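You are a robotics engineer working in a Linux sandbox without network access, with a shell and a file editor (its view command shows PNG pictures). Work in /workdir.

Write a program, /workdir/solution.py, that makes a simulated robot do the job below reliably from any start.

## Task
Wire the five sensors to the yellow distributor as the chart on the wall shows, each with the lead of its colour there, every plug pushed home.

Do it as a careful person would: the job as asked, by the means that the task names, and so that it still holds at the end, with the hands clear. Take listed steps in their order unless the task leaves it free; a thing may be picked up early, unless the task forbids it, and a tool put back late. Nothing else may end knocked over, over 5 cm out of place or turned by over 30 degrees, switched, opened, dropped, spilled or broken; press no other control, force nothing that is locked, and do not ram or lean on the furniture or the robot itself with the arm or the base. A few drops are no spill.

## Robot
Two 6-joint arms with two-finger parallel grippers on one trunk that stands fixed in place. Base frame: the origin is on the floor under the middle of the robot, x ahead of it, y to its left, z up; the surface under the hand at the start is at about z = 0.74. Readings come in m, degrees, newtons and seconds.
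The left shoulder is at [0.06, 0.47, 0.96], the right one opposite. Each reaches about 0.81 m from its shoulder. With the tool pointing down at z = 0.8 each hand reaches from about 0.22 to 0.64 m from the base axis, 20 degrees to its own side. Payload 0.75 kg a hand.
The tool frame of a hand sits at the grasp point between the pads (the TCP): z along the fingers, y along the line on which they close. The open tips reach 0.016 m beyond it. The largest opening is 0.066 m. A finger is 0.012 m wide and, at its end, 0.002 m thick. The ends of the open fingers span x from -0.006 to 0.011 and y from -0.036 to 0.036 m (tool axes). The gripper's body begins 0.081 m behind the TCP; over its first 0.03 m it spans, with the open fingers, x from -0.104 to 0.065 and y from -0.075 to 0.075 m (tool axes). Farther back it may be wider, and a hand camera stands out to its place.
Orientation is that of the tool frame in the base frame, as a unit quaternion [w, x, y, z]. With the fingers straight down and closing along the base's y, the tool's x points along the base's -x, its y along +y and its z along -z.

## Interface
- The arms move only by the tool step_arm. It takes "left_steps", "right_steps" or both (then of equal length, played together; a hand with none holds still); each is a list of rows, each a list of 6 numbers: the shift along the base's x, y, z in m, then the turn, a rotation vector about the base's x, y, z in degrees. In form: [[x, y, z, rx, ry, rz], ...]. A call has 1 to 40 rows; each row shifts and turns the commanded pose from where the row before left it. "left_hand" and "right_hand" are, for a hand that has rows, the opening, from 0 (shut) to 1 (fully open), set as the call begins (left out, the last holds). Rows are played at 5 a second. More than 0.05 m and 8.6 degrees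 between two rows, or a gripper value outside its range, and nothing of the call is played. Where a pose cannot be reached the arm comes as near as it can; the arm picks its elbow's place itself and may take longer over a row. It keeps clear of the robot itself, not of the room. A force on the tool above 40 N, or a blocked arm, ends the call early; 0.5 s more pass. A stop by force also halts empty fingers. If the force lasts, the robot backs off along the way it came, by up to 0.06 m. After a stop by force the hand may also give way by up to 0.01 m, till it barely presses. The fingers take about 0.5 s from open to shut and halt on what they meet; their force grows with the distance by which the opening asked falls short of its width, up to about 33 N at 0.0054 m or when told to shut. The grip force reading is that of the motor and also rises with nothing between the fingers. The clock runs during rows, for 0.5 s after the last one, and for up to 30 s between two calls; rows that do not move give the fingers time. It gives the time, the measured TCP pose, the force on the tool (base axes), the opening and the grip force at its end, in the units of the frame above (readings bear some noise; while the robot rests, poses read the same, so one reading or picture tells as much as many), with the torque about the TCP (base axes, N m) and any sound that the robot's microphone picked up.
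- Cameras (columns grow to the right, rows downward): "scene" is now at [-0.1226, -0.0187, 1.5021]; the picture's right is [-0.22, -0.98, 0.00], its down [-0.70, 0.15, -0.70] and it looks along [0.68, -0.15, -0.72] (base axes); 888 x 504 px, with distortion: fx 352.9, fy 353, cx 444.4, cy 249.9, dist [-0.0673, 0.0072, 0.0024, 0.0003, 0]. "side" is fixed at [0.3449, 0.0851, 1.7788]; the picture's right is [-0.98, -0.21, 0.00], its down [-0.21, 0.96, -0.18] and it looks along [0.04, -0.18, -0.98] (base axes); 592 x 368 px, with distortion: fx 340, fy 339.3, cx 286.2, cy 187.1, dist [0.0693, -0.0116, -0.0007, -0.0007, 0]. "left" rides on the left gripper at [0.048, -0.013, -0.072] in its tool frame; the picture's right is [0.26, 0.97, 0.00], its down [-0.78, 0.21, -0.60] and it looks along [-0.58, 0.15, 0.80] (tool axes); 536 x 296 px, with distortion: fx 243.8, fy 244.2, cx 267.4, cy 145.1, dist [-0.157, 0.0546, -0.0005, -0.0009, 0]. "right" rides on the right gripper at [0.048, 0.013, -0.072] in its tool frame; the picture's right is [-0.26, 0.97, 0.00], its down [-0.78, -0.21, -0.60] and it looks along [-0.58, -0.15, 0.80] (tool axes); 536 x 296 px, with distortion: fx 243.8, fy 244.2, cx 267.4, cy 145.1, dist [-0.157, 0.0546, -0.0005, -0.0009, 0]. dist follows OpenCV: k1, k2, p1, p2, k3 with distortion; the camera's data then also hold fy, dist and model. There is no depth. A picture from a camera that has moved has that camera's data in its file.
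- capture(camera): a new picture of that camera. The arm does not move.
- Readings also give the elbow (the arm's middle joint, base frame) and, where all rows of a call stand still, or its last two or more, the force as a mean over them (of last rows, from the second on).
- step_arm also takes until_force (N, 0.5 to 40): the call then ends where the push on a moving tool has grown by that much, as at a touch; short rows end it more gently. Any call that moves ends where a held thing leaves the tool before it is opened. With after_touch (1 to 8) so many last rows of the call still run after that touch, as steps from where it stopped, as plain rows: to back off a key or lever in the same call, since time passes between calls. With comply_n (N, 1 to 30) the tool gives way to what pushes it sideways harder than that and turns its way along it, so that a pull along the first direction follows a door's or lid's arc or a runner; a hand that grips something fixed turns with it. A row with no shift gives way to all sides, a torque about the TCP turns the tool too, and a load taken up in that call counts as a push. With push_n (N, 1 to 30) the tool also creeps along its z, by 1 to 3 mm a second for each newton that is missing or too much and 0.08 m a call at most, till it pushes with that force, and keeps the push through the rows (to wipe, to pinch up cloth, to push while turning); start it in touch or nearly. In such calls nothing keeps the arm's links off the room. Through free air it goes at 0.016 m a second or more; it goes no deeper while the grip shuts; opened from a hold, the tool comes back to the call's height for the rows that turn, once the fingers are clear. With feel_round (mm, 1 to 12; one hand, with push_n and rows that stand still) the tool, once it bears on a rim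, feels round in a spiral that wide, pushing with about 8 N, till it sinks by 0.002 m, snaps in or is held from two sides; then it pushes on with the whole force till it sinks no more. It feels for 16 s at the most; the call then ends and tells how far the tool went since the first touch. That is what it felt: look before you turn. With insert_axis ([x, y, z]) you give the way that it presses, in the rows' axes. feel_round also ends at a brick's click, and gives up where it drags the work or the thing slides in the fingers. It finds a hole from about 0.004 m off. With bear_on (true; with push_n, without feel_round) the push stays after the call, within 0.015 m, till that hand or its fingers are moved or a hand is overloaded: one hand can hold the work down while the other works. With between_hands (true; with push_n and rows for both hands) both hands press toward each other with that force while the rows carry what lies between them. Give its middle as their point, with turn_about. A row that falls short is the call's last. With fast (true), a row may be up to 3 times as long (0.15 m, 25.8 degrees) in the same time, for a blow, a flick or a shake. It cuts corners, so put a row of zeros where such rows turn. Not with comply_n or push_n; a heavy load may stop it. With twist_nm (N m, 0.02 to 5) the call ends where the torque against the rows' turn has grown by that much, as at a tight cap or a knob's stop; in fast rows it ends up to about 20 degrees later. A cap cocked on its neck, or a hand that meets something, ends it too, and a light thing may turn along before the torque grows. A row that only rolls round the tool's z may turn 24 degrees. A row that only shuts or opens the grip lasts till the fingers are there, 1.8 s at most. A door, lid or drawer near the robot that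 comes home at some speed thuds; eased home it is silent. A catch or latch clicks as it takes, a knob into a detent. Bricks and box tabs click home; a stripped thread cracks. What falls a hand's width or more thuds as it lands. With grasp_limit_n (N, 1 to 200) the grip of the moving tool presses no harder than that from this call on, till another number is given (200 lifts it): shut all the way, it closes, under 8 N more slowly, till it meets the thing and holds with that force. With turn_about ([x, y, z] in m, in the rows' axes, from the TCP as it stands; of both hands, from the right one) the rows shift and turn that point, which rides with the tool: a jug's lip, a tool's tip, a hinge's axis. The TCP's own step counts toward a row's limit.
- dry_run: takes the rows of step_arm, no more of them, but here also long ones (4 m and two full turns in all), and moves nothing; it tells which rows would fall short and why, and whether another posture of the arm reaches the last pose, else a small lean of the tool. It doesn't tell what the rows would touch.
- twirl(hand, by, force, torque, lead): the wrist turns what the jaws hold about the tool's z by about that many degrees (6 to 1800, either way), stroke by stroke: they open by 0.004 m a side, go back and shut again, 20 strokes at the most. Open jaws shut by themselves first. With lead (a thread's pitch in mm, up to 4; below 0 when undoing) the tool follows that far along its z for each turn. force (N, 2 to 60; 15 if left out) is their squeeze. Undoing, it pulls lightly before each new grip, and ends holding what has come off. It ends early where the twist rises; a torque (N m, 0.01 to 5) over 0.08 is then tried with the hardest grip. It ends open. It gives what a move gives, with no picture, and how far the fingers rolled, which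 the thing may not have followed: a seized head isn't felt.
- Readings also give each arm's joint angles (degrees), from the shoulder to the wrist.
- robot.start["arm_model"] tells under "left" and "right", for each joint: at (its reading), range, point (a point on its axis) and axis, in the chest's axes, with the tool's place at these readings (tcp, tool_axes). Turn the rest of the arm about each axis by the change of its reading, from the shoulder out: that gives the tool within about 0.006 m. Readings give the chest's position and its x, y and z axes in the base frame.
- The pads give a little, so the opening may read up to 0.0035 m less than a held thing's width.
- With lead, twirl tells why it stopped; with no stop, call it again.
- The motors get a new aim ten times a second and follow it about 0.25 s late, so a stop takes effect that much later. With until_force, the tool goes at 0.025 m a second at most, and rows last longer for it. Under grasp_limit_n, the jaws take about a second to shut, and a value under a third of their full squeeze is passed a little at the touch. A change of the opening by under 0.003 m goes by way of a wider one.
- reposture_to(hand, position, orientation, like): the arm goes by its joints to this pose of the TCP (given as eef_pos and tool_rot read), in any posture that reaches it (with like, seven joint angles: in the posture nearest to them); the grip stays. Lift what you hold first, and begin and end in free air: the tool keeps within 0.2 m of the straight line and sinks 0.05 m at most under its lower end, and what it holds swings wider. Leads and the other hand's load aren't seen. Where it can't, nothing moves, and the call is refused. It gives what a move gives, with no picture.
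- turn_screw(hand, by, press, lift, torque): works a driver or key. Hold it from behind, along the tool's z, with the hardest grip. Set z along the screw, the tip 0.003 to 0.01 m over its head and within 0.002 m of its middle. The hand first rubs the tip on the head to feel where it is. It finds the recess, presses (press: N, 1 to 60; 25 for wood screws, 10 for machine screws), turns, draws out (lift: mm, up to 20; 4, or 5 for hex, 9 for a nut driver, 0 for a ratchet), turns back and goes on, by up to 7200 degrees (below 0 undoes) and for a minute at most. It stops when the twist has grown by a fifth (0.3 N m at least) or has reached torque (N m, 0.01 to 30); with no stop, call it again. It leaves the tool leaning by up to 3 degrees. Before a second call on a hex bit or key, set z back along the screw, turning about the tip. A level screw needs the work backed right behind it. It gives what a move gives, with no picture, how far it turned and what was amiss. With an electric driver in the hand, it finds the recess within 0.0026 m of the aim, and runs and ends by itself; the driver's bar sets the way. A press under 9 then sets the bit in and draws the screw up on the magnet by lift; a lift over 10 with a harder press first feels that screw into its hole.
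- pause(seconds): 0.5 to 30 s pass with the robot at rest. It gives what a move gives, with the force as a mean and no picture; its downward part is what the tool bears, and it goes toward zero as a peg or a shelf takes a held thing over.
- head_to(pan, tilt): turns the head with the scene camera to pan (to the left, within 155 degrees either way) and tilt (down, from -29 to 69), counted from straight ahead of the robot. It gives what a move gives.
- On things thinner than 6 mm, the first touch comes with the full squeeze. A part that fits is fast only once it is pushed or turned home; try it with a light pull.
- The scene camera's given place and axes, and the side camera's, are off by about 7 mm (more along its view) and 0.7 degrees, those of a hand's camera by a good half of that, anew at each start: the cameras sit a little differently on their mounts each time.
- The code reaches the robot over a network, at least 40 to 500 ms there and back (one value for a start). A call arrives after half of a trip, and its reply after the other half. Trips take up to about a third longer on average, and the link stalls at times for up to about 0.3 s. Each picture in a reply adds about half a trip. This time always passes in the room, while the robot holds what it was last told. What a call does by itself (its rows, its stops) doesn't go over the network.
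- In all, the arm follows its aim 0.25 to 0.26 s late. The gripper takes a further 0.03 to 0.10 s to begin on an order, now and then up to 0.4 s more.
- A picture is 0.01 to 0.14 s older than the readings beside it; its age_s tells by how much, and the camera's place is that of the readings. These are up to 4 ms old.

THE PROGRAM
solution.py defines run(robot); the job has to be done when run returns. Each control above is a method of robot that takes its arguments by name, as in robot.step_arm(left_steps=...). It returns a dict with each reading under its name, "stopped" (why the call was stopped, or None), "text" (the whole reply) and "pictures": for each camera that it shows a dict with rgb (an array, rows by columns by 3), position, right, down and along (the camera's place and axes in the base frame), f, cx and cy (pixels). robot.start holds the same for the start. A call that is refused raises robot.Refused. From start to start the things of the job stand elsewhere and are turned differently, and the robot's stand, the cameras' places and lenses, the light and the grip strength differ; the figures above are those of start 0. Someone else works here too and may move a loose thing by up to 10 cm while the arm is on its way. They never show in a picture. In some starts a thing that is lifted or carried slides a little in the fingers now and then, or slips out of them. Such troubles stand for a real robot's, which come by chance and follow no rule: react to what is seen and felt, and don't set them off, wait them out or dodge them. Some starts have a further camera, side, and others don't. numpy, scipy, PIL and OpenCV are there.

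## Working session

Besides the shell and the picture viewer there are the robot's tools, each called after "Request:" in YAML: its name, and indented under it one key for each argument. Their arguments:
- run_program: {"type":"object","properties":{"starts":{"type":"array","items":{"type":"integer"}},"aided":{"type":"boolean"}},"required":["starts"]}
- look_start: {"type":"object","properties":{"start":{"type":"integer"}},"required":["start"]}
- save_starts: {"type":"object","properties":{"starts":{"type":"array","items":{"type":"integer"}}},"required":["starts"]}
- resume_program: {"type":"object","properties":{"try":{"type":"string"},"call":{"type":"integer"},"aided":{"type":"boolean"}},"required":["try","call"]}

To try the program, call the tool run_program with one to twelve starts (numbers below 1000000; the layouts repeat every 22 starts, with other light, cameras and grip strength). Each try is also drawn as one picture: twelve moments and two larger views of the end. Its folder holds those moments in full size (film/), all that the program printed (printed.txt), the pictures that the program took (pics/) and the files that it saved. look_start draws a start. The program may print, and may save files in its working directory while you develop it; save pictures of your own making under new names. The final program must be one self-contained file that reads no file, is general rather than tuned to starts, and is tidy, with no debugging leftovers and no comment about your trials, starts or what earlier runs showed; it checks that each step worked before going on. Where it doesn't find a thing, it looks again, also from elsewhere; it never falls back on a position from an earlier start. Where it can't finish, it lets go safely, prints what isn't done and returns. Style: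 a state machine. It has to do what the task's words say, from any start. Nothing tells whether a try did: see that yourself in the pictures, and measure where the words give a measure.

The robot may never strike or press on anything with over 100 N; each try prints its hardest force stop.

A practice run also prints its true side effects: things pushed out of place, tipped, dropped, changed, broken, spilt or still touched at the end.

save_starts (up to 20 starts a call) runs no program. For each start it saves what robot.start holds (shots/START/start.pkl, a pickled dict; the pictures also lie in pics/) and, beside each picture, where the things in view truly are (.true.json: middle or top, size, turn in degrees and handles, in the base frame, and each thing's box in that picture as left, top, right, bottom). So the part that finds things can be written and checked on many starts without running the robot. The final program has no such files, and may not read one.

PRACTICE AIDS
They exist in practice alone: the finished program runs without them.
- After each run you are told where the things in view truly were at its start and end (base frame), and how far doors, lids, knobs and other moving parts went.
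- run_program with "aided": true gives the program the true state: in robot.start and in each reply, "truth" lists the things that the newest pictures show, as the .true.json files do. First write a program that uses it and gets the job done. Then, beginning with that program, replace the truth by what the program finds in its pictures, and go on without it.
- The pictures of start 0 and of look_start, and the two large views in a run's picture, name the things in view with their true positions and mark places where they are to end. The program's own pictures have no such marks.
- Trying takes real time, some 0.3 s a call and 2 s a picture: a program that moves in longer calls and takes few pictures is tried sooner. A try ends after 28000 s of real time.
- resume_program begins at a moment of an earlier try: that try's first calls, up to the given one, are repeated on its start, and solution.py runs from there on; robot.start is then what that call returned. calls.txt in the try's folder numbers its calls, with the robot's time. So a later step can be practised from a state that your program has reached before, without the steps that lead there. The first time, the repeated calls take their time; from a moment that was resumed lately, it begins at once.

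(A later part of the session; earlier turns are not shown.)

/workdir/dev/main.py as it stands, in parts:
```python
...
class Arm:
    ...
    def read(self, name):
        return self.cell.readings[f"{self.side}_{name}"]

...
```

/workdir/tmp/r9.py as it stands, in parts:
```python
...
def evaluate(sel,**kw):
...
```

```bash
cd /workdir && cat src/7_job.py
```

```text
# ---------------------------------------------------------------- the job

MOST_STEPS = 500
MOST_SETBACKS = 60
MOST_PRESSES = 3
PATIENCE = 4
LEAST_TILT, MOST_TILT = np.radians([30, 59])
STEEP_LEANS = np.radians([85, 75, 65, 55])


class Job:
    """The state machine.  Each state does one step, checks it and gives the next state."""

    def __init__(self, robot):
        self.cell = Cell(robot)
        self.wiring = {}
        self.setbacks = Counter()
        self.colour = self.planner = None
        self.socket = self.anchor = None    # where the plug in hand goes, and where the lead's other plug is in
        self.spots, self.plugs = [], []     # where to look for the lead's free plugs, and those found
        self.unsure = []                    # what may be such a plug, but doesn't show well
        self.plug = self.grip = self.then = None
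        self.held = self.azimuth = self.other_end = None
        self.looks = self.misses = 0        # pictures taken in this search, and pushes that failed with this plug
        self.unplug_at = {}                 # after how many setbacks a half-finished lead is begun anew
        self.uppermost = None               # the lead that was lifted last, and so lies over all others
        self.bare, self.lookouts = None, []  # the panel as it looked without plugs, from the head and from the hands
        self.doubtful, self.pressed = [], Counter()

    def run(self):
        state = self.survey
        for _ in range(MOST_STEPS):
            try:
                state = state()
            except Setback as setback:
                print(f"Setback: {setback}.")
                self.setbacks[self.colour] += 1
                state = self.recover
            if state is None or sum(self.setbacks.values()) > MOST_SETBACKS:
                break
        self.free_hands()
        for colour in LEAD_COLOURS:
            if not self.wiring or self.open_ends(colour):
                print(f"Not done: the {colour} lead is not plugged in at both ends.")
            elif set(self.wiring[colour]) & set(self.doubtful):
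                print(f"Not done: a plug of the {colour} lead is not seen to be all the way in.")

    # Helpers

    @property
    def room(self):
        return self.cell.room

    @property
    def arm(self):
        return self.grip.arm

    def open_ends(self, colour):
        return [socket for socket in self.wiring[colour] if socket not in self.room.plugged]

    def aim_at(self, socket):
        other, = set(self.wiring[self.colour]) - {socket}
        self.socket, self.anchor = socket, other if other in self.room.plugged else None

    def note_hold(self):
        """Notes that the plug is in the hand, with the rest of its lead loose or plugged in."""
        self.misses = 0
        if self.anchor is None:
            self.uppermost = self.colour
        else:
            self.arm.anchor = self.room.socket(self.anchor) + 0.037 * UP

    def fits_socket(self):
        """Whether the plug, as it is held, can be pushed into its socket with the hand well over the other leads."""
        return (0.017 < stands_out(self.held) < 0.034 and LEAST_TILT < np.arcsin(self.held.direction[0]) < MOST_TILT
                and insertion_options(self.arm, self.held, self.socket)[1].max() > -0.2)

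    def lined_up(self):
        """Brings the plug over its socket; gives the pose that sets its tip on the mouth, or None if it is held badly."""
        self.held = held_plug(self.arm, self.arm.look(), self.held)
        print("hover", self.held.tip * 1e3, self.held.direction, self.held.score, np.degrees(self.azimuth))
        if self.fits_socket():
            azimuths, ease = insertion_options(self.arm, self.held, self.socket)
            self.azimuth = azimuths[(np.minimum(ease, 0.3) - 0.8 * np.abs(azimuths - self.azimuth)).argmax()]
            self.held, mouth = line_up(self.arm, self.held, self.socket, self.azimuth)
            if self.fits_socket():
                axes = upright_axes(self.held, self.azimuth)
                return mouth - axes @ self.held.tip, axes
        self.setbacks[self.colour] += 1
        return None

    def search_from(self, hints):
        """Sets the search going: first where the free plugs are thought to be, then all over the table."""
        low, high = self.room.table_corners()
        spots = grid([0.26, high[0] - 0.09], np.linspace(low[1] + 0.14, high[1] - 0.11, 6), [LYING_Z])
        if self.anchor is not None:
            if self.setbacks[self.colour] >= self.unplug_at[self.colour]:
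                return self.unplug
            spots = spots[length(spots - self.room.socket(self.anchor)) < 0.33]
        centre = hints[0] if hints else self.room.socket(self.socket)
        self.spots = hints + sorted(spots, key=lambda spot: length(spot - centre))
        self.unsure, self.looks = [], 0
        return self.find

    def take_standing(self, socket, leans):
        """Grips the plug in a socket, which from then on counts as open; tells whether a plug was there."""
        self.colour = self.room.plugged.pop(socket)
        self.aim_at(socket)
        self.grip, self.azimuth = self.planner.standing_grip(socket, leans)
        print("standing", self.arm.side, np.degrees([self.grip.lean, self.azimuth]))
        try:
            self.cell.use(self.arm)
            self.held = grip_standing(self.grip, socket, self.azimuth)
        except Setback:
            self.room.plugged[socket] = self.colour
            raise
        self.other_end = self.room.socket(socket if self.anchor is None else self.anchor)
        if self.held is None:
            self.pressed[socket] = 0
            back_off(self.arm)
        return self.held is not None

    def pull(self, socket):
        """Pulls the plug out of a socket; tells whether one was there."""
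        if not self.take_standing(socket, [SLANT]):
            return False
        self.note_hold()
        self.arm.shift(0.035 * UP, stride=0.004)
        return True

    def free_hands(self):
        """Lays down what is held, opens the hands and takes them out of the way, as far as that goes."""
        for arm in self.cell.arms.values() if self.room else ():
            if arm.holding:
                with suppress(Setback):
                    place = self.planner.reseating_place(arm, arm.joints(), self.anchor, self.other_end)
                    if place is None:
                        arm.touch_down(0.3)
                    else:
                        lay_flat(Grip(arm), place, 0.9)
            with suppress(Setback):
                if arm.read("width") < 0.05 or arm.pose()[0][2] < 0.85:
                    let_go(arm, 0.03 * (UP - arm.pose()[1][:, 2]))
                arm.rest()

    # States

    def survey(self):
        self.wiring = self.cell.survey()
        return self.calibrate

    def calibrate(self):
        for arm in sorted(self.cell.arms.values(), key=lambda arm: length(SHOULDER[arm.side] - self.room.socket(8))):
            if self.cell.calibration.agreeing(arm.side) < 5:
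                self.cell.calibrate(arm)
        return self.choose if self.bare else self.memorise

    def memorise(self):
        """Notes how the empty sockets look from the places from which the plugs will be inspected."""
        self.lookouts = []
        for arm, joints in self.cell.lookouts():
            with suppress(Setback):
                self.lookouts.append((arm, joints, clear_mouths(self.cell.look_from(arm, joints), self.room)))
        self.bare = self.cell.overview()
        return self.choose

    def choose(self):
        """Checks that no plug has come out, and picks the next lead and socket.

        The leads go from left to right along the distributor, which keeps the hand out of the finished cables.
        One that gives trouble waits for the others, much sooner if it hasn't been lifted yet.
        """
        waiting = [colour for colour in self.wiring if self.open_ends(colour)]
        if not waiting:
            return self.inspect
        view = self.cell.overview()
        empty = look_unchanged(self.bare, view, self.room.socket(slice(None)))
        self.doubtful = [socket for socket in self.room.plugged if empty[socket] and self.pressed[socket] < 2]
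        if self.doubtful:
            return self.press
        self.colour = min(waiting, key=lambda colour: (self.setbacks[colour] // (12 if colour == self.uppermost else 3),
                                                       colour != self.uppermost, self.wiring[colour][1]))
        self.planner = Planner(self.cell, view, self.colour, self.setbacks[self.colour])
        hints = self.room.traces(deepcopy(view), self.colour)
        ends = self.open_ends(self.colour)
        if len(ends) == 2:
            ends = max(ends, ends[::-1], key=lambda order: self.planner.first_merit(*order, hints[0]))
        self.aim_at(ends[0])
        return self.search_from(hints)

    def find(self):
        """Looks for the lead's free plugs at the next spot; one that doesn't show well is tried after all spots."""
        if not self.spots:
            return self.guess
        spot, wanted = self.spots.pop(0), len(self.open_ends(self.colour))
        view = self.cell.look_down(spot, (-0.4, 0.1)[self.looks % 2] + self.planner.chance())
        self.looks += 1
        seen = [] if view is None else plugs_round(self.room, view, self.colour, spot)
        print("seen", spot[:2], [(plug.at(GRIP_STATION)[:2], round(float(plug.score), 2)) for plug in seen])
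        self.plugs = [replace(plug, score=finger_room(view, plug)) for plug in seen[:wanted] if plug.score > 1]
        if len(self.plugs) == wanted:
            self.spots, self.unsure = self.spots[:max(3 - self.looks, 0)], []
        elif not self.plugs and seen and seen[0].score > 0.4:
            self.unsure.append(seen[0])
            if self.looks < 3:
                self.spots.insert(0, seen[0].at(GRIP_STATION))
        return self.plan if self.plugs else self.find

    def guess(self):
        """Goes for the likeliest of what may be a plug; failing that, begins a half-finished lead anew."""
        if self.unsure:
            self.plugs = [replace(max(self.unsure, key=lambda plug: plug.score + self.planner.chance()), score=0.5)]
            self.unsure = []
            return self.plan
        if self.anchor is not None and self.colour == self.uppermost:
            return self.unplug
        raise Setback(f"no plug of the {self.colour} lead is found where it can be gripped")

    def plan(self):
        """Chooses a plug and a grip: a slanted one if it can be had, else one that leads to it."""
        for self.plug, self.grip, then in self.planner.grips(self.plugs, self.socket)[:12]:
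            joints = self.grip.joints(self.plug)
            self.other_end = self.plug.at(0.15) if self.anchor is None else self.room.socket(self.anchor)
            if then == "carry":
                self.then = self.carry
            elif then == "reseat" and self.planner.reseating_place(self.arm, joints, self.anchor, self.other_end):
                self.then = self.reseat
            elif self.planner.handing_place(self.grip.squared(), joints, self.anchor, self.socket):
                self.then = self.hand_on
            else:
                continue
            return self.take
        return self.find

    def take(self):
        print("take", self.arm.side, np.degrees([self.grip.lean, self.grip.skew]), self.grip.flipped, self.plug, self.then.__name__)
        self.cell.use(self.arm)
        self.plug = approach_plug(self.grip, self.colour, self.plug)
        self.held = shut_on_plug(self.grip, self.colour, self.plug)
        self.grip = self.grip.squared()
        self.note_hold()
        return self.then

    def reseat(self):
        """Changes to the slanted hold: lays the plug flat with the hand at that slant, loosens the grip and shuts it."""
        place = self.planner.reseating_place(self.arm, self.arm.joints(), self.anchor, self.other_end)
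        if place is None:
            raise Setback(f"there is no place to turn the {self.colour} plug in the fingers")
        print("reseat at", place)
        self.grip = Grip(self.arm)
        self.planner.use(place)
        lay_flat(self.grip, place, 0.82 if length(place.tip - self.arm.pose()[0]) < 0.1 else 0.9)
        if grip_anew(self.grip):
            self.held = held_plug(self.arm, self.arm.look(), self.grip.hold())
            print("reseated", self.held.tip * 1e3, self.held.direction, self.held.score, stands_out(self.held), self.arm.read("gripper_force"))
            if self.fits_socket():
                return self.carry
        let_go(self.arm, 0.04 * UP)
        self.setbacks[self.colour] += 1
        return self.search_from([place.at(GRIP_STATION)])

    def hand_on(self):
        """Leaves the plug where the other arm, or another grip, can take it."""
        place = self.planner.handing_place(self.grip, self.arm.joints(), self.anchor, self.socket)
        if place is None:
            raise Setback(f"there is no place to leave the {self.colour} plug")
        print("hand on at", place)
        self.planner.use(place)
        floor = 0.9
        if self.anchor is None:
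            start, free = self.planner.hanging(self.arm, place.at(0.25), self.grip.pose(place)[1],
                                               -0.055 * place.direction - 0.325 * UP)
            if free:
                trail(self.arm, start, self.grip.joints(place, 0.04))
                floor = 0.0
        lay_flat(self.grip, place, floor)
        let_go(self.arm, 0.04 * UP)
        return self.search_from([place.at(GRIP_STATION)])

    def carry(self):
        """Takes the held plug, turned upright, over its socket."""
        azimuths, ease = insertion_options(self.arm, self.held, self.socket)
        axes = upright_axes(self.held, azimuths)
        goals = inverse(self.arm.side, self.room.socket(self.socket) + 0.03 * UP - axes @ self.held.tip, axes)
        turn = np.nan_to_num(np.abs(goals - self.arm.joints()).max(-1))
        tangle = insertion_tangle(self.arm, self.held, self.socket, azimuths)
        best = (np.minimum(ease, 0.7) - 3 * tangle - 0.1 * turn - 0.2 * np.abs(azimuths - self.planner.chance())).argmax()
        self.azimuth = azimuths[best]
        print("carry", np.degrees(self.azimuth), ease[best], tangle[best], np.degrees(goals[best] - self.arm.joints()))
        if ease[best] < -0.3:
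            return self.reseat
        if self.anchor is None:
            second, = set(self.wiring[self.colour]) - {self.socket}
            place, start = self.planner.landing(self.arm, self.held, self.azimuth, self.socket, second)
            print("landing", place)
            trail(self.arm, start, goals[best])
            self.other_end = place.at(GRIP_STATION)
        else:
            self.arm.travel(goals[best], floor=0.9, stride=0.025)
        return self.insert

    def insert(self):
        """Sets the pin over the hole by sight, feels for it if need be, and pushes till the plug snaps in."""
        pose = self.lined_up()
        if pose is None:
            return self.reseat
        start = pose[0] + (0.0, 0.0, -0.002, 0.0, 0.002)[self.misses] * heading(self.azimuth)
        self.arm.settle(start + 0.004 * UP, pose[1], 0.001)
        if push_home(self.arm, start):
            return self.release
        self.arm.shift((start[2] + 0.03 - self.arm.pose()[0][2]) * UP, stride=0.008)
        self.misses += 1
        if self.misses == 5:
            raise Setback(f"the {self.colour} plug doesn't go in")
        self.planner.setbacks += 1
        return self.carry if self.misses == 3 else self.brush

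    def brush(self):
        """Clears the socket of any cable that would get under the plug."""
        pose = self.lined_up()
        if pose is None:
            return self.reseat
        brush_socket(self.arm, *pose)
        return self.insert

    def release(self):
        self.room.plugged[self.socket] = self.colour
        self.unplug_at[self.colour] = self.setbacks[self.colour] + PATIENCE
        back_off(self.arm)
        if not self.open_ends(self.colour):
            return self.choose
        self.aim_at(*self.open_ends(self.colour))
        return self.search_from([self.other_end])

    def unplug(self):
        """Pulls the plugged end out again, so that the lead can be lifted and its free plug laid anew."""
        self.setbacks[self.colour] += 1
        self.planner.setbacks += 1
        self.unplug_at[self.colour] = self.setbacks[self.colour] + PATIENCE
        return self.carry if self.pull(self.anchor) else self.choose

    def inspect(self):
        """Measures, from all lookouts together, how far each plug stands over its seat."""
        looks = {socket: [] for socket in self.room.plugged}
        for arm, joints, mouths in self.lookouts:
            with suppress(Setback):
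                view = self.cell.look_from(arm, joints)
                for socket in looks.keys() & mouths.keys():
                    looks[socket].append((view, mouths[socket]))
        self.doubtful = [socket for socket in looks
                         if not is_home(looks[socket], self.room.plugged[socket], self.pressed[socket])]
        print("doubtful", self.doubtful, list(looks))
        return self.press if any(self.pressed[socket] < MOST_PRESSES for socket in self.doubtful) else None

    def press(self):
        """Grips the next doubtful plug from above and pushes it home again; in the end it is plugged in anew."""
        self.doubtful = [socket for socket in self.doubtful if self.pressed[socket] < MOST_PRESSES]
        if not self.doubtful:
            return self.choose
        socket = self.doubtful.pop()
        self.pressed[socket] += 1
        if self.pressed[socket] == MOST_PRESSES:
            return self.brush if self.pull(socket) else self.choose
        if self.take_standing(socket, STEEP_LEANS):
            self.room.plugged[socket] = self.colour
            height = self.arm.pose()[0][2]
            push_down(self.arm, 8)
            print("pressed", (height - self.arm.pose()[0][2]) * 1e3)
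            back_off(self.arm)
        return self.press

    def recover(self):
        self.free_hands()
        if not self.wiring:
            return self.survey
        return self.calibrate


def run(robot):
    Job(robot).run()
```

```bash
cd /workdir && cat dev/exp7.py dev/devrun.py dev/rec.py; cat tmp/r9.py; cat tmp/r8.py; cat tmp/r7.py
```

```text
WALL_LIMIT=800
def upright_axes(held, azimuth):
    tilt=np.arctan2(held.direction[0], held.direction[2])
    axes = tool_axes(0.0, tilt if 0.66<tilt<0.94 else 0.8)
    d=axes@held.direction
    roll = Rotation.from_rotvec(np.cross(d, unit(d*[1,0,1]))).as_matrix()
    return rot_z(azimuth) @ roll @ axes
def desc(h): return 'tilt %.0f out %.0f x0 %.0f depth %.1f s %.2f'%(np.degrees(np.arctan2(h.direction[0],h.direction[2])),stands_out(h)*1e3,1e3*h.tip[0]/h.direction[0],16-1e3*(h.tip[2]-h.tip[0]*h.direction[2]/h.direction[0]),h.score)
def stand_up(arm,held,start,axes,force,push):
    lean=(axes@held.direction)*[1,1,0]; way=unit(lean); lever=stands_out(held)+0.004
    goal=start+lever*lean
    arm.settle(start+PIN_RADIUS*lean-0.003*way+0.004*UP,axes,0.001)
    arm.shift(-0.012*UP,stride=0.002,until_force=3)
    f=lambda: ((arm.pose()[0]-start)@np.array([way,np.cross(UP,way),UP]).T*1e3).round(1)
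    msg='goal %.1f touch %s'%((goal-start)@way*1e3,f())
    if force<200: arm.hold(2,grasp_limit_n=force)
    for _ in range(3):
        rest=(goal-arm.pose()[0])@way
        if rest<0.0015: break
        arm.shift((rest+0.001)*way,stride=0.0015,push_n=push,insert_axis=DOWNWARD)
        msg+=' %s'%f()
    arm.hold(3,grasp_limit_n=FULL_GRIP)
    arm.shift(0.025*UP,stride=0.006)
    d=axes.T@-UP
    return Plug(held.at(lever)+lever*d,d),msg
def exp(robot):
    job=Job(robot); job.survey(); c=job.cell
    for arm in sorted(c.arms.values(), key=lambda arm: length(SHOULDER[arm.side] - job.room.socket(8))): c.calibrate(arm)
    view=c.overview(); k=0
    job.colour='yellow'; job.aim_at(2); job.planner=Planner(c,view,'yellow',0)
    hints=job.room.traces(deepcopy(view),'yellow')
    variants=[(0.09,10,2),(0.44,10,2),(0.09,200,3),(0.09,5,1),(0.44,200,3),(0.09,15,4),(0.44,5,1)]
    k0=int(abs(robot.start['left_eef_pos'][0])*1e4)%7
    for k in range(14):
        lean,force,push=variants[(k+k0)%len(variants)]
        try:
            st=job.search_from(hints)
            while st.__name__=='find': st=st()
            arm=c.arms['right']
            e,plug,grip=max([(Grip(arm,lean).ease(p),p,Grip(arm,lean)) for p in job.plugs],key=lambda o:o[0]); job.grip=grip
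            if e<0: lean=0.09; e,plug,grip=max([(Grip(arm,lean).ease(p),p,Grip(arm,lean)) for p in job.plugs],key=lambda o:o[0]); job.grip=grip
            c.use(arm); plug=approach_plug(grip,'yellow',plug)
            held=shut_on_plug(grip,'yellow',plug); job.other_end=plug.at(0.15); job.anchor=None
            socket=(10,5,9,4)[k%4]
            az,ease=insertion_options(arm,Grip(arm).hold(),socket); az=az[(np.minimum(ease,0.7)-0.2*np.abs(az)).argmax()]
            axes=upright_axes(held,az)
            arm.travel(inverse(arm.side,job.room.socket(socket)+0.03*UP-axes@held.tip,axes),floor=0.87,stride=0.025)
            held=held_plug(arm,arm.look(),held)
            held,mouth=line_up(arm,held,socket,az); axes=upright_axes(held,az); before=desc(held)
            guess,msg=stand_up(arm,held,mouth-axes@held.tip,axes,force,push)
            held=held_plug(arm,arm.look(),guess)
            t=min([t for t in _rec.truth if t['name']=='yellow plug'],key=lambda t:length(np.array(t['centre'])-arm.pose()[0]))
            print('RES lean %d force %d push %d sock %d | %s | %s | %s | truth %s'%(np.degrees(lean),force,push,socket,before,msg,desc(held),t.get('tilt')))
            place=job.planner.reseating_place(arm,arm.joints(),None,np.array([0.35,-0.25,LYING_Z]))
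            lay_flat(Grip(arm),place,0.87)
            let_go(arm,0.04*UP); hints=[place.at(GRIP_STATION)]
        except Setback as s:
            print('Setback',s); job.free_hands()
run=recorded(exp)
MOST_SETBACKS=30
def _wrap(name):
    f=getattr(Job,name)
    def g(self,*a):
        print('==',name,self.colour,self.socket,'' if name!='choose' else 'wall %.0f cpu %.0f'%(_now()-_t0,_tm.process_time()))
        _rec.extra.setdefault('states',[]).append((len(_rec.log),name,self.colour,self.socket,self.anchor,dict(self.room.plugged) if self.room else {},self.cell.calibration.values.copy(),self.held and (self.held.tip,self.held.direction)))
        if self.room: _rec.extra['room']=(self.room.low,self.room.high); _rec.extra['guess']=self.cell.calibration.guess
        r=f(self,*a)
        if name in('release','hand_on') and _rec.truth and self.colour:
            print('   truth',[(t['centre'],t.get('yaw'),t.get('tilt')) for t in _rec.truth if t['name']==self.colour+' plug'])
        if name in('release','press','inspect') and _rec.truth:
            bad=[(k,round((t['centre'][2]-SOCKETS[k,2])*1e3),t.get('tilt')) for k,col in self.room.plugged.items() for t in _rec.truth if t['name']==col+' plug' and length(np.array(t['centre'])-self.room.socket(k)-0.013*UP)<0.03 and (t['centre'][2]-SOCKETS[k,2]>0.0145 or t.get('tilt',0)>5)]
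            if bad: print('   LOOSE',bad)
        if name=='memorise': _rec.extra['lookouts']=[(a.side,j,m) for a,j,m in self.lookouts]
        if name=='calibrate': print(self.cell.calibration.values[:4],[self.cell.calibration.agreeing(s) for s in SIDES],len(self.cell.calibration.sightings))
        return r
    g.__name__=name
    setattr(Job,name,g)
for _n in ('survey calibrate memorise choose find guess plan take reseat hand_on carry insert brush release unplug inspect press recover'.split()): _wrap(_n)
run=recorded(run)
import pickle as _pk, time as _tm, traceback as _tb, builtins as _bi, re as _re, datetime as _dt
np.set_printoptions(precision=3,suppress=True,linewidth=200)
_log=None; _rec=None; WALL_LIMIT=3300
def _now(): return _dt.datetime.now().timestamp()
_t0=_now()
class _Out(BaseException): pass
def print(*a):
    s=' '.join(map(str,a)); s=_re.sub(r'np\.\w+\(([^()]*)\)',r'\1',s).replace('array','').replace('tip=','').replace('direction=','')
    s=_re.sub(r'(\d\.\d{3})\d+',r'\1',s); s=_re.sub(r' +',' ',s)
    _bi.print('[%d %.0f]'%(len(_rec.log),_rec.clock),s,file=_log,flush=True)
class Rec:
    def __init__(s,r): s.r=r; s.start=r.start; s.Refused=r.Refused; s.log=[]; s.clock=0; s.truth=r.start.get('truth'); s.extra={}
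    def __getattr__(s,n):
        def f(**k):
            if _now()-_t0>WALL_LIMIT or s.clock>2*WALL_LIMIT or len(s.log)>1500: raise _Out()
            r=getattr(s.r,n)(**k); s.clock=r.get('clock',s.clock); s.truth=r.get('truth',s.truth)
            s.log.append((n,k,{a:b for a,b in r.items() if a!='pictures'}))
            x=' | '.join(l for l in r['text'].split('\n') if not l.startswith(("stops so far",'clock','left_','right_','chest','head pan','left joints','right joints')))
            x=x.replace('; the commanded pose is now the measured one','').replace(' hand)',')').replace('tool went since the first touch','went').replace('approached as far as the arm can','')
            if n=='step_arm' and x and 'changed by as much' not in x: print('     >',x[:300])
            return r
        return f
def recorded(fn):
    def run(robot):
        global _log,_rec,_t0
        _t0=_now()
        _log=open('log.txt','w'); _rec=Rec(robot)
        try: fn(_rec); print('END')
        except _Out: print('WATCHDOG')
        except Exception: _tb.print_exc(file=_log); _bi.print('CRASH')
        finally:
            print('wall %.0f cpu %.0f'%(_now()-_t0,_tm.process_time())); _pk.dump((_rec.log,_rec.extra),open('log.pkl','wb'))
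    return run
import sys,glob,time; sys.path.insert(0,'/workdir/tmp')
from r8 import *
np.set_printoptions(precision=1,suppress=True)
PAD=np.array([0,0,0.0095])
def holds(v):
    "station, offset, tilt, aside, yaw"
    d=unit(np.stack([np.sin(v[:,2]),v[:,4],np.cos(v[:,2])],-1))
    return PAD+v[:,:1]*d+v[:,1:2]*np.cross(d,[0,1,0])+v[:,3:4]*[0,1,0],d
def values_of(p):
    d=p.direction; n=np.cross(d,[0,1,0]); s=(p.tip-PAD)@d
    return np.array([s,(p.tip-PAD)@n,np.arctan2(d[0],d[2]),(p.tip-s*d)[1],d[1]])
def chroma_layer(view,colour):
    im=np.log(cv2.GaussianBlur(view.image,(0,0),0.6)+6); ch=(im[...,0]-im[...,1])+1j*(im[...,2]-im[...,1])
    hue=complex(*LOOKS[colour][:2])-complex(*LOOKS['grey'][:2])
    return np.exp(-0.5*(np.abs(ch-hue)/(0.17+0.25*abs(hue)))**2).astype(np.float32)
def held_new(view,tcp,axes,held,colour,doubt,K=0.01,CAP=12,WC=0.0,SO=0.0025):
    before=values_of(held); outline=Outline(view,held.from_tool(tcp,axes))
    layer=chroma_layer(view,colour) if WC else None
    def score(v,reach):
        tips,d=holds(v); tips,d=tcp+tips@axes.T,d@axes.T
        odd=np.minimum((v[:,1]/SO)**2,6+np.abs(v[:,1])/SO)+(v[:,3]/0.0007)**2+(v[:,4]/0.015)**2
        ch=(((v-before)[:,:3]/(doubt*np.array([1,1,35])))**2).sum(1)
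        s=outline.contrast(tips,d,reach)-K*(odd+CAP*ch/(CAP+ch))
        if WC:
            F=plug_frame(view,tips,d); pts=tips[:,None]+grid([0.019,0.026,0.033],[-0.003,0.003],[0.003])@F
            pts2=tips[:,None]+grid([0.039,0.044],[0],[0.002])@F
            s=s+WC*(view.sample(pts,layer).mean(1)*0.6+0.4*view.sample(pts2,layer).mean(1))
        return s
    random=np.random.default_rng(0)
    def refine(best,spread):
        spread=np.diag(spread); best=best[None]
        for stage,count in enumerate([1200,600,400,300,200,200]):
            v=np.concatenate([best,best[random.integers(len(best),size=count)]+random.standard_normal((count,5))@spread])
            s=score(v,0.001*0.7**stage); o=np.argsort(-s)[:30]; best=v[o]
            spread=0.6*np.linalg.cholesky(np.cov(best.T)+1e-3*np.diag(SC**2)).T
        return s[o[0]],best[0]
    G=grid(np.arange(0.012,0.046,0.0015),np.arange(-0.01,0.0081,0.002),np.radians(np.arange(0,112,6)),[0],[0])
    s=score(G,0.0012); starts=[before*[1,1,1,0,0]]
    for _ in range(3):
        k=s.argmax(); starts.append(G[k]); s=np.where(length((G-G[k])/SC)<3,-9,s)
    sc,v=max((refine(b,SC) for b in starts),key=lambda x:x[0])
    tips,d=holds(v[None]); return Plug(tips[0],d[0],outline.contrast(tcp+tips@axes.T,d@axes.T)[0])
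SC=np.array([0.0015,0.0015,0.07,0.0007,0.015])
def evaluate(sel,**kw):
    out=[]; prev=None
    for r in sel:
        v=view_of(r)
        if r['kind']=='reseated': g=Grip(None).hold(); doubt=0.005
        elif r['kind']=='hover':
            same=prev is not None and prev[0]['run']==r['run'] and prev[0]['colour']==r['colour'] and prev[0]['kind']=='reseated' and r['prev']=='carry' and r['i']-prev[0]['i']<8
            g=prev[1] if same else Plug(*r['held']); doubt=0.002 if same else 0.004
        else:
            if prev is None or prev[0]['state']!=r['state']: continue
            g=prev[1]; doubt=0.001
        p=held_new(v,r['tcp'],r['axes'],g,r['colour'],doubt,**kw); prev=(r,p)
        out.append((r,p,(p.at(0.0237)-r['true'])*1e3))
    return out
if __name__=='__main__':
    sel=[r for r in data if r['run'] in('023_start21','023_start22','023_start23','023_start33','023_start19','018_start16','018_start11')]
    print(len(sel))
    for kw in eval(sys.argv[1]):
        t=time.time(); out=evaluate(sel,**kw); E=np.array([length(o[2]) for o in out])
        # tip error of the old fit, using the new direction where the old one wasn't logged
        Eo=np.array([length(o[0]['old']-0.0237*(o[1].direction if o[0]['olddir'] is None else o[0]['olddir'])-o[0]['true'])*1e3 for o in out if o[0]['old'] is not None])
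        print(kw,len(E),'new',np.percentile(E,[50,75,90,95,98]),(E>4).sum(),'old',np.percentile(Eo,[50,75,90,95,98]),(Eo>4).sum(),'%.0fs'%(time.time()-t),flush=True)
    pickle.dump(out,open('/workdir/tmp/held_out.pkl','wb'))
import sys,glob,time; sys.path.insert(0,'/workdir/tmp')
from a2 import *
data=pickle.load(open('/workdir/tmp/held.pkl','rb'))
def view_of(r):
    v=View(pic(r['file'])); v.position,v.axes=r['pos'],r['ax']; return v
if __name__=='__main__':
    np.set_printoptions(precision=1,suppress=True)
    H=[r for r in data if r['olddir'] is not None]
    E=np.array([(r['old']-0.0237*r['olddir']-r['true']) for r in H])*1e3
    print(len(H),'old err pct',np.percentile(length(E),[50,75,90,95,98]))
    ray=unit(np.array([-0.46,0,0.89])); print('along ray',np.percentile(np.abs(E@ray),[50,75,90,95]),'across',np.percentile(np.abs(E@np.cross(ray,[0,1,0])),[50,75,90,95]))
    # changes between consecutive looks inside one state
    D=np.array([b['true']-a['true'] for a,b in zip(data,data[1:]) if a['run']==b['run'] and a['state']==b['state'] and b['kind']=='low look'])*1e3
    print('true change',len(D),np.percentile(length(D),[50,75,90,95,98,100]),D.mean(0))
    # perpendicular offset of the axis from the pad centre, using old direction where old is right
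    P=[]
    for r,e in zip(H,E):
        if length(e)<3:
            d=r['olddir']; c=r['true']-[0,0,0.0095]; P.append((np.degrees(np.arctan2(d[0],d[2])),(c[2]*d[0]-c[0]*d[2])*1e3,23.7+(c@d)*1e3,r['kind']=='hover'))
    P=np.array(P)
    for lo,hi in ((-20,30),(30,42),(42,52),(52,90)):
        q=P[(P[:,0]>lo)&(P[:,0]<=hi)]; print(lo,hi,len(q),np.percentile(q[:,1],[2,16,50,84,98]),np.percentile(q[:,2],[2,16,50,84,98]))
"dataset of held-plug looks"
import sys,glob; sys.path.insert(0,'/workdir/tmp')
from a2 import *
data=[]
for d in sorted(glob.glob('/workdir/runs/023_start*'))+sorted(glob.glob('/workdir/runs/018_start*')):
    run=d.split('/')[-1]
    shots,log,extra=load(run); by={s['i']:s for s in shots}
    if 'room' not in extra: continue
    ev=sorted([(i,k,t) for k in ('hover','low look','reseated') for i,t in events(run,k)])
    last=None; rows=[]
    for i,k,t in ev:
        if i not in by: continue
        s=by[i]; c,st=mkcell(extra,i-1); goto(c,s); arm=c.arms[s['cam']]; tcp,axes=arm.pose()
        ps=[p for p in s['truth'] if p['name']==st[2]+' plug']
        if not ps: continue
        p=min(ps,key=lambda p:length(np.array(p['centre'])-tcp))
        if length(np.array(p['centre'])-tcp)>0.05: continue
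        v=View(pic(s['file'])); m=arm.mount(v); pos,ax=c.calibration.camera(arm.side,arm.read_joints(),m)
        n=nums(t)
        if k=='low look': old=None if last is None else last+n[-4:-1]/1e3
        else: old=n[:3]/1e3
        last=old
        rows.append(dict(run=run,i=i,kind=k,state=st[0],prev=[x for x in extra['states'] if x[0]<st[0] or x[0]==st[0] and x[1]!=st[1]][-1][1],colour=st[2],side=arm.side,file=s['file'],pos=pos,ax=ax,tcp=tcp,axes=axes,width=arm.read('width'),held=st[7],centre=np.array(p['centre']),tilt=p.get('tilt',90),old=old,olddir=None if k=='low look' else unit(n[3:6]),score=n[-1] if k=='low look' else n[6]))
    for side in SIDES:
      for low in (True,False):
        R=[r for r in rows if r['side']==side and (r['kind']=='reseated')==low]
        G=[r['centre']-(r['tcp']+r['axes']@(r['old']-0.0237*r['olddir'])) for r in R if r['olddir'] is not None]
        if len(G)>=3:
            off=np.median(G,0)
            for r in R: r['true']=(r['centre']-off-r['tcp'])@r['axes']; data.append(r)
pickle.dump(data,open('/workdir/tmp/held.pkl','wb')); print(len(data))
C=np.array([r['true'] for r in data])*1e3; print(np.percentile(C,[2,10,50,90,98],axis=0))
```

```bash
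cd /workdir && export OMP_NUM_THREADS=1 && python - <<'E'
import re
s=open('tmp/r9.py').read()
s=s.replace("SO=0.0025):","SO=0.0025,SS=0.005,D=1.0,KS=1.0):")
s=s.replace("+(v[:,3]/0.0007)**2+(v[:,4]/0.015)**2","+(v[:,3]/0.0007)**2+(v[:,4]/0.015)**2+KS*((v[:,0]-0.03)/SS)**2")
s=s.replace("(doubt*np.array([1,1,35]))","(D*doubt*np.array([1,1,35]))")
s=s.replace("out=evaluate(sel,**kw);","out=[o for o in evaluate(sel,**kw) if o[0]['kind']!='reseated'];")
open('tmp/r9.py','w').write(s)
E
time python tmp/r9.py "[dict(WC=0.4,KS=0),dict(WC=0.4),dict(WC=0.8,K=0.015,CAP=20),dict(WC=0.8,K=0.025,CAP=20),dict(WC=1.2,K=0.025,CAP=30,SS=0.004)]"
```

```text
354
{'WC': 0.4, 'KS': 0} 268 new [ 1.2  1.8  2.9  4.9 15.5] 16 old [ 1.2  1.9  3.8 13.4 19.6] 26 69s
{'WC': 0.4} 268 new [ 1.2  1.8  2.8  4.  13.8] 14 old [ 1.3  1.9  3.6 13.3 20.2] 26 71s
{'WC': 0.8, 'K': 0.015, 'CAP': 20} 268 new [ 1.2  1.8  2.8  3.7 12.4] 12 old [ 1.3  1.9  4.2 13.3 19.8] 28 72s
{'WC': 0.8, 'K': 0.025, 'CAP': 20} 268 new [1.2 1.8 2.7 3.8 4.4] 9 old [ 1.3  2.   3.9 11.6 18.6] 27 74s
{'WC': 1.2, 'K': 0.025, 'CAP': 30, 'SS': 0.004} 268 new [1.2 1.9 2.9 3.8 4.7] 13 old [ 1.3  2.   3.5 11.7 18.6] 25 73s
real	5m59.635s
user	5m26.891s
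sys	0m37.354s
```

```bash
cd /workdir && cat tmp/r10.py; cat src/2_survey.py | sed -n 1,230p
```

```text
import sys; sys.path.insert(0,'/workdir/tmp')
from r9 import *
out=pickle.load(open('/workdir/tmp/held_out.pkl','rb')); ims=[]
for r,p,e in out:
    if length(e)>4:
        v=view_of(r); w=values_of(p)
        im=draw(v,p.from_tool(r['tcp'],r['axes']),size=70,scale=3,text='%s:%d %s e%.0f t%.0f s%.2f'%(r['run'][9:],r['i'],r['kind'][:3],length(e),np.degrees(w[2]),p.score)); ims.append(im)
        print(r['run'][9:],r['i'],r['kind'],r['colour'],e,'true',r['true']*1e3,r['tilt'],w[:2]*1e3)
ims=ims[:32]; ims+=[ims[0]*0]*(-len(ims)%8)
cv2.imwrite('/workdir/tmp/v.png',np.vstack([np.hstack(ims[k:k+8]) for k in range(0,len(ims),8)]))


# ---------------------------------------------------------------- the room and the chart

# The leads' colours, relative to white paper.
LEAD_COLOURS = {"yellow": (0.95, 0.84, 0.25), "blue": (0.15, 0.42, 0.90), "orange": (1.0, 0.55, 0.20),
                "grey": (0.58, 0.60, 0.64), "black": (0.14, 0.14, 0.15)}


def yellow_bars(colours, points, step, least_width):
    """Middle and long direction of every solid yellow bar in a rectified picture."""
    red, green, blue = np.moveaxis(colours, -1, 0)
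    mask = (np.minimum(red, green) > 1.7 * blue + 15) & (green > 0.66 * red) & (green < 1.12 * red)
    disc = cv2.getStructuringElement(cv2.MORPH_ELLIPSE, (int(least_width / step) | 1,) * 2)
    outlines = cv2.findContours(mask.astype(np.uint8), cv2.RETR_EXTERNAL, cv2.CHAIN_APPROX_NONE)[0]
    filled = cv2.drawContours(np.zeros(mask.shape, np.uint8), outlines, -1, 1, -1)
    solid = cv2.morphologyEx(cv2.morphologyEx(filled, cv2.MORPH_CLOSE, disc), cv2.MORPH_OPEN, disc)
    count, labels = cv2.connectedComponents(solid)
    bars = []
    for label in range(1, count):
        bar = points[labels == label]
        spread, directions = np.linalg.eigh(np.cov(bar.T))
        along = directions[:, 2] * np.sign(directions[1, 2])
        bars.append((bar.mean(0), along * np.sqrt(12 * spread[2])))
    return bars


def find_distributor(view):
    """Middle and long side of the distributor's top, or None."""
    points = level_grid((0.22, -0.6), (0.72, 0.6), SOCKETS[0, 2] - 0.006, 0.002)
    bars = [bar for bar in yellow_bars(view.sample(points), points, 0.002, 0.022) if 0.16 < length(bar[1]) < 0.25]
    return min(bars, key=lambda bar: bar[0][0], default=None)


def table_green(colours):
    """Which colours are the table's green, be the light warm or cool."""
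    red, green, blue = np.moveaxis(np.log(colours + 6), -1, 0)
    return (np.abs(2 * green - red - blue - 0.34) < 0.19) & (np.abs(red - blue + 0.08) < 0.28) & (green > np.log(60))


def find_table(view, panel_at):
    """Lower and upper corner of the green table top."""
    points = level_grid((0.15, panel_at[1] - 0.8), (panel_at[0] + 0.4, panel_at[1] + 0.8), TABLE_Z, 0.004)
    colours = view.sample(points, cv2.GaussianBlur(view.image, (0, 0), 1.0))
    mask = cv2.morphologyEx(table_green(colours).astype(np.uint8), cv2.MORPH_OPEN, np.ones((3, 3)))
    across, along = mask.sum(1), mask.sum(0)
    xs, ys = points[across > 0.4 * across.max(), 0, 0], points[0, along > 0.3 * along.max(), 1]
    return np.array([xs.min(), ys.min()]), np.array([xs.max(), ys.max()])


def read_chart(view, wall_x, middle_y):
    """The wiring as {colour: (sensor, port)}, from the colours of the lines where they meet each symbol."""
    ys, zs = np.arange(middle_y - 0.35, middle_y + 0.35, 0.002), np.arange(0.85, 1.3, 0.002)
    points = grid([wall_x], ys, zs).reshape(len(ys), len(zs), 3)
    bars = [bar for bar in yellow_bars(view.sample(points), points, 0.002, 0.026) if 0.25 < length(bar[1]) < 0.35]
    if len(bars) != 1:
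        return None
    middle, along = bars[0]
    left, down = along, np.cross(along, [1.0, 0.0, 0.0])

    def patch(across, below):
        spots = grid(across, below)
        colours = view.sample(middle + spots[:, :1] * left + spots[:, 1:] * down)
        return colours.reshape(len(across), len(below), 3).mean(1)

    paper = np.median(patch(np.linspace(-0.6, 0.6, 60), [0.11]), axis=0)

    def stub(across, below):
        profile = patch(across + np.linspace(-0.035, 0.035, 21), below) / paper
        return profile[length(profile - 1).argmax()]

    stubs = [stub(0.42 - 0.168 * i, np.linspace(0.10, 0.125, 4)) for i in range(6)]
    stubs += [stub(0.53 - 0.265 * i, np.linspace(0.375, 0.395, 4)) for i in range(5)]
    inks = 1 - np.array(list(LEAD_COLOURS.values()))
    marks = 1 - np.array(stubs)
    strength = np.clip(marks @ inks.T / length(inks) ** 2, 0.75, 1.1)
    misfit = length(marks[:, None] - strength[..., None] * inks) ** 2
    gain = length(marks)[:, None] ** 2 - misfit
    colours = range(len(inks))
    ports = max(permutations(PORTS, len(inks)), key=lambda order: gain[order, colours].sum())
    sensors = max(permutations(SENSORS), key=lambda order: gain[order, colours].sum())
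    if max(misfit[ports, colours].max(), misfit[sensors, colours].max()) > 0.12:
        return None
    return dict(zip(LEAD_COLOURS, zip(sensors, ports)))


# ---------------------------------------------------------------- sockets and calibration

RING_PATTERN = np.linspace(0.0006, 0.0074, 8)[:, None, None] * heading(np.arange(14) * np.pi / 7)


def ring_score(view, centres):
    """How much the picture round each level point looks like rings about a dark hole, from 0 to 1."""
    colours = view.sample(centres[..., None, None, :] + RING_PATTERN)
    rings = colours.mean(-2)
    weights = length(RING_PATTERN[:, 0]) / length(RING_PATTERN[:, 0]).sum()
    between = ((rings - (weights @ rings)[..., None, :]) ** 2).sum(-1) @ weights
    within = ((colours - rings[..., None, :]) ** 2).sum(-1).mean(-1) @ weights
    brightness = rings.max(-1)
    return between / (between + within + 30) * (brightness[..., :2].mean(-1) < brightness[..., 3:7].mean(-1) - 3)


def centre_rings(view, centres, steps=(0.0008, 0.0004, 0.0002, 0.0001)):
    """Moves each point to the middle of the ring under it; gives the points and their scores."""
    index = np.arange(len(centres))
    for step in steps:
        trials = centres[:, None] + step * grid([-1, 0, 1], [-1, 0, 1], [0])
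        scores = ring_score(view, trials)
        best = scores.argmax(1)
        centres, score = trials[index, best], scores[index, best]
    return centres, score * view.sees(centres[:, None] + RING_PATTERN[-1]).all(1)


def find_rings(view, sockets):
    """Rays to everything near the panel that looks like a socket."""
    points = level_grid(sockets.min(0) - 0.07, sockets.max(0) + 0.06, sockets[:, 2].mean(), 0.001)
    brightness = np.log(view.sample(points).max(-1) + 20)
    hole = (cv2.GaussianBlur(brightness, (0, 0), 3.5) - cv2.GaussianBlur(brightness, (0, 0), 1.3)) * view.sees(points)
    peaks = (hole == cv2.dilate(hole, np.ones((7, 7)))) & (hole > 0.02)
    if not peaks.any():
        return np.zeros((0, 3))
    centres, scores = centre_rings(view, points[peaks][np.argsort(-hole[peaks])[:200]])
    best = np.argsort(-scores)[:20]
    return view.rays(centres[best[scores[best] > 0.4]])


def match_rings(seen, expected, distances):
    """Pairs (ring, socket) under the small shift, turn and scaling of the picture that explains most rings."""
    ahead = unit(expected.mean(0))
    right = unit(np.cross([0.0, 1.0, 0.0], ahead))

    def flat(rays):
        return (rays @ right + 1j * (rays @ np.cross(ahead, right))) / (rays @ ahead)

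    rings, sockets = flat(seen), flat(expected)
    ring, socket = np.nonzero(np.abs(rings[:, None] - sockets) < 0.3)
    a, b = np.nonzero((ring[:, None] < ring) & (np.abs(sockets[socket][:, None] - sockets[socket]) > 0.2))
    scale = (rings[ring[a]] - rings[ring[b]]) / (sockets[socket[a]] - sockets[socket[b]])
    shift = rings[ring[a]] - scale * sockets[socket[a]]
    likely = (np.abs(scale - 1) < 0.25) & (np.abs(shift) < 0.24)
    if not likely.any():
        return []
    scale, shift = scale[likely], shift[likely]
    gaps = np.abs((scale[:, None] * sockets + shift[:, None])[..., None] - rings) * distances[:, None]
    best = (np.maximum(1 - (gaps.min(-1) / 0.008) ** 2, 0).sum(1) - 3 * np.abs(shift)).argmax()
    return [(gaps[best, k].argmin(), k) for k in range(len(sockets)) if gaps[best, k].min() < 0.007]


@dataclass
class Sighting:
    """The rings seen in one picture of a hand's camera, with the readings at that moment."""
    side: str
    joints: np.ndarray
    mount: tuple
    rays: np.ndarray
    pairs: list = field(default_factory=list)


class Calibration:
    """The panel's place, and for each arm the errors of its joint readings and of its camera's mount."""

    ARM_SPREAD = np.array([0.02, 0.01, 0.01, 0.05, 0.05, 0.05] + [0.006] * 3 + [0.003, 0.003, 0.005] + [0.003] * 6)
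    SPREAD = np.concatenate([[0.03, 0.03, 0.001, 0.04], ARM_SPREAD, ARM_SPREAD])

    def __init__(self, panel_at, panel_yaw):
        self.guess = np.concatenate([panel_at[:2], [0.0, panel_yaw], np.zeros(2 * len(self.ARM_SPREAD))])
        self.values = self.guess.copy()
        self.sightings = []

    @staticmethod
    def arm_errors(side, values):
        """Joint offsets, the camera's turn, the camera's shift and joint slopes."""
        return np.split(values[4:].reshape(2, -1)[SIDES.index(side)], [6, 9, 12])

    def joint_errors(self, side, joints, values=None):
        offsets, _, _, slopes = self.arm_errors(side, self.values if values is None else values)
        return offsets + slopes * (joints - (JOINT_MIN + JOINT_MAX) / 2)

    def from_panel(self, points, values=None):
        values = self.values if values is None else values
        return values[:3] + points @ rot_z(values[3]).T

    def to_panel(self, points):
        return (points - self.values[:3]) @ rot_z(self.values[3])

    def camera(self, side, joints, mount, values=None):
        """True place and axes of a hand's camera, from the joint readings and its stated mount."""
        _, turn_error, shift_error, _ = self.arm_errors(side, self.values if values is None else values)
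        tcp, axes, _ = forward(side, joints + self.joint_errors(side, joints, values))
        place, turn = mount
        return tcp + axes @ (place + turn @ shift_error), axes @ turn @ Rotation.from_rotvec(turn_error).as_matrix()

    def expected(self, sighting, values=None):
        place, axes = self.camera(sighting.side, sighting.joints, sighting.mount, values)
        local = (self.from_panel(SOCKETS, values) - place) @ axes
        return unit(local), length(local)

    def misses(self, sightings, values):
        """By how much each ray passes its socket, in metres."""
        misses = []
        for sighting in sightings:
            rings, sockets = np.transpose(sighting.pairs)
            rays, distances = self.expected(sighting, values)
            misses.append((sighting.rays[rings] - rays[sockets]) * distances[sockets, None])
        return np.concatenate(misses)

    def solve(self, tolerances):
        sightings = [sighting for sighting in self.sightings if sighting.pairs]
        for tolerance in tolerances if sightings else ():
            miss = self.misses(sightings, self.values)
            slopes = np.stack([self.misses(sightings, self.values + 1e-4 * step) - miss
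                               for step in np.diag(self.SPREAD)], -1).reshape(miss.size, -1) / 1e-4
            weights = np.repeat(1 / (1 + (length(miss) / tolerance) ** 2) ** 2, 3) / 0.0005 ** 2
            normal = slopes.T @ (weights[:, None] * slopes) + np.eye(len(self.values))
            pull = slopes.T @ (weights * miss.ravel()) + (self.values - self.guess) / self.SPREAD
            self.values = self.values - self.SPREAD * np.linalg.solve(normal, pull)

    def add(self, sighting):
        """Takes one more picture into account, and matches all pictures anew under the better estimate."""
        self.sightings.append(sighting)
        for each in self.sightings:
            pairs = match_rings(each.rays, *self.expected(each)) if len(each.rays) >= 5 else []
            sensors = sum(socket in SENSORS for _, socket in pairs)
            each.pairs = pairs if len(pairs) >= 5 and 0 < sensors < len(pairs) else []
        self.solve([0.05, 0.02, 0.006, 0.003, 0.0015, 0.0015])

    def agreeing(self, side):
        """How many pictures of this arm agree with the estimate."""
        return sum(np.median(length(self.misses([sighting], self.values))) < 0.001
                   for sighting in self.sightings if sighting.side == side and sighting.pairs)
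```

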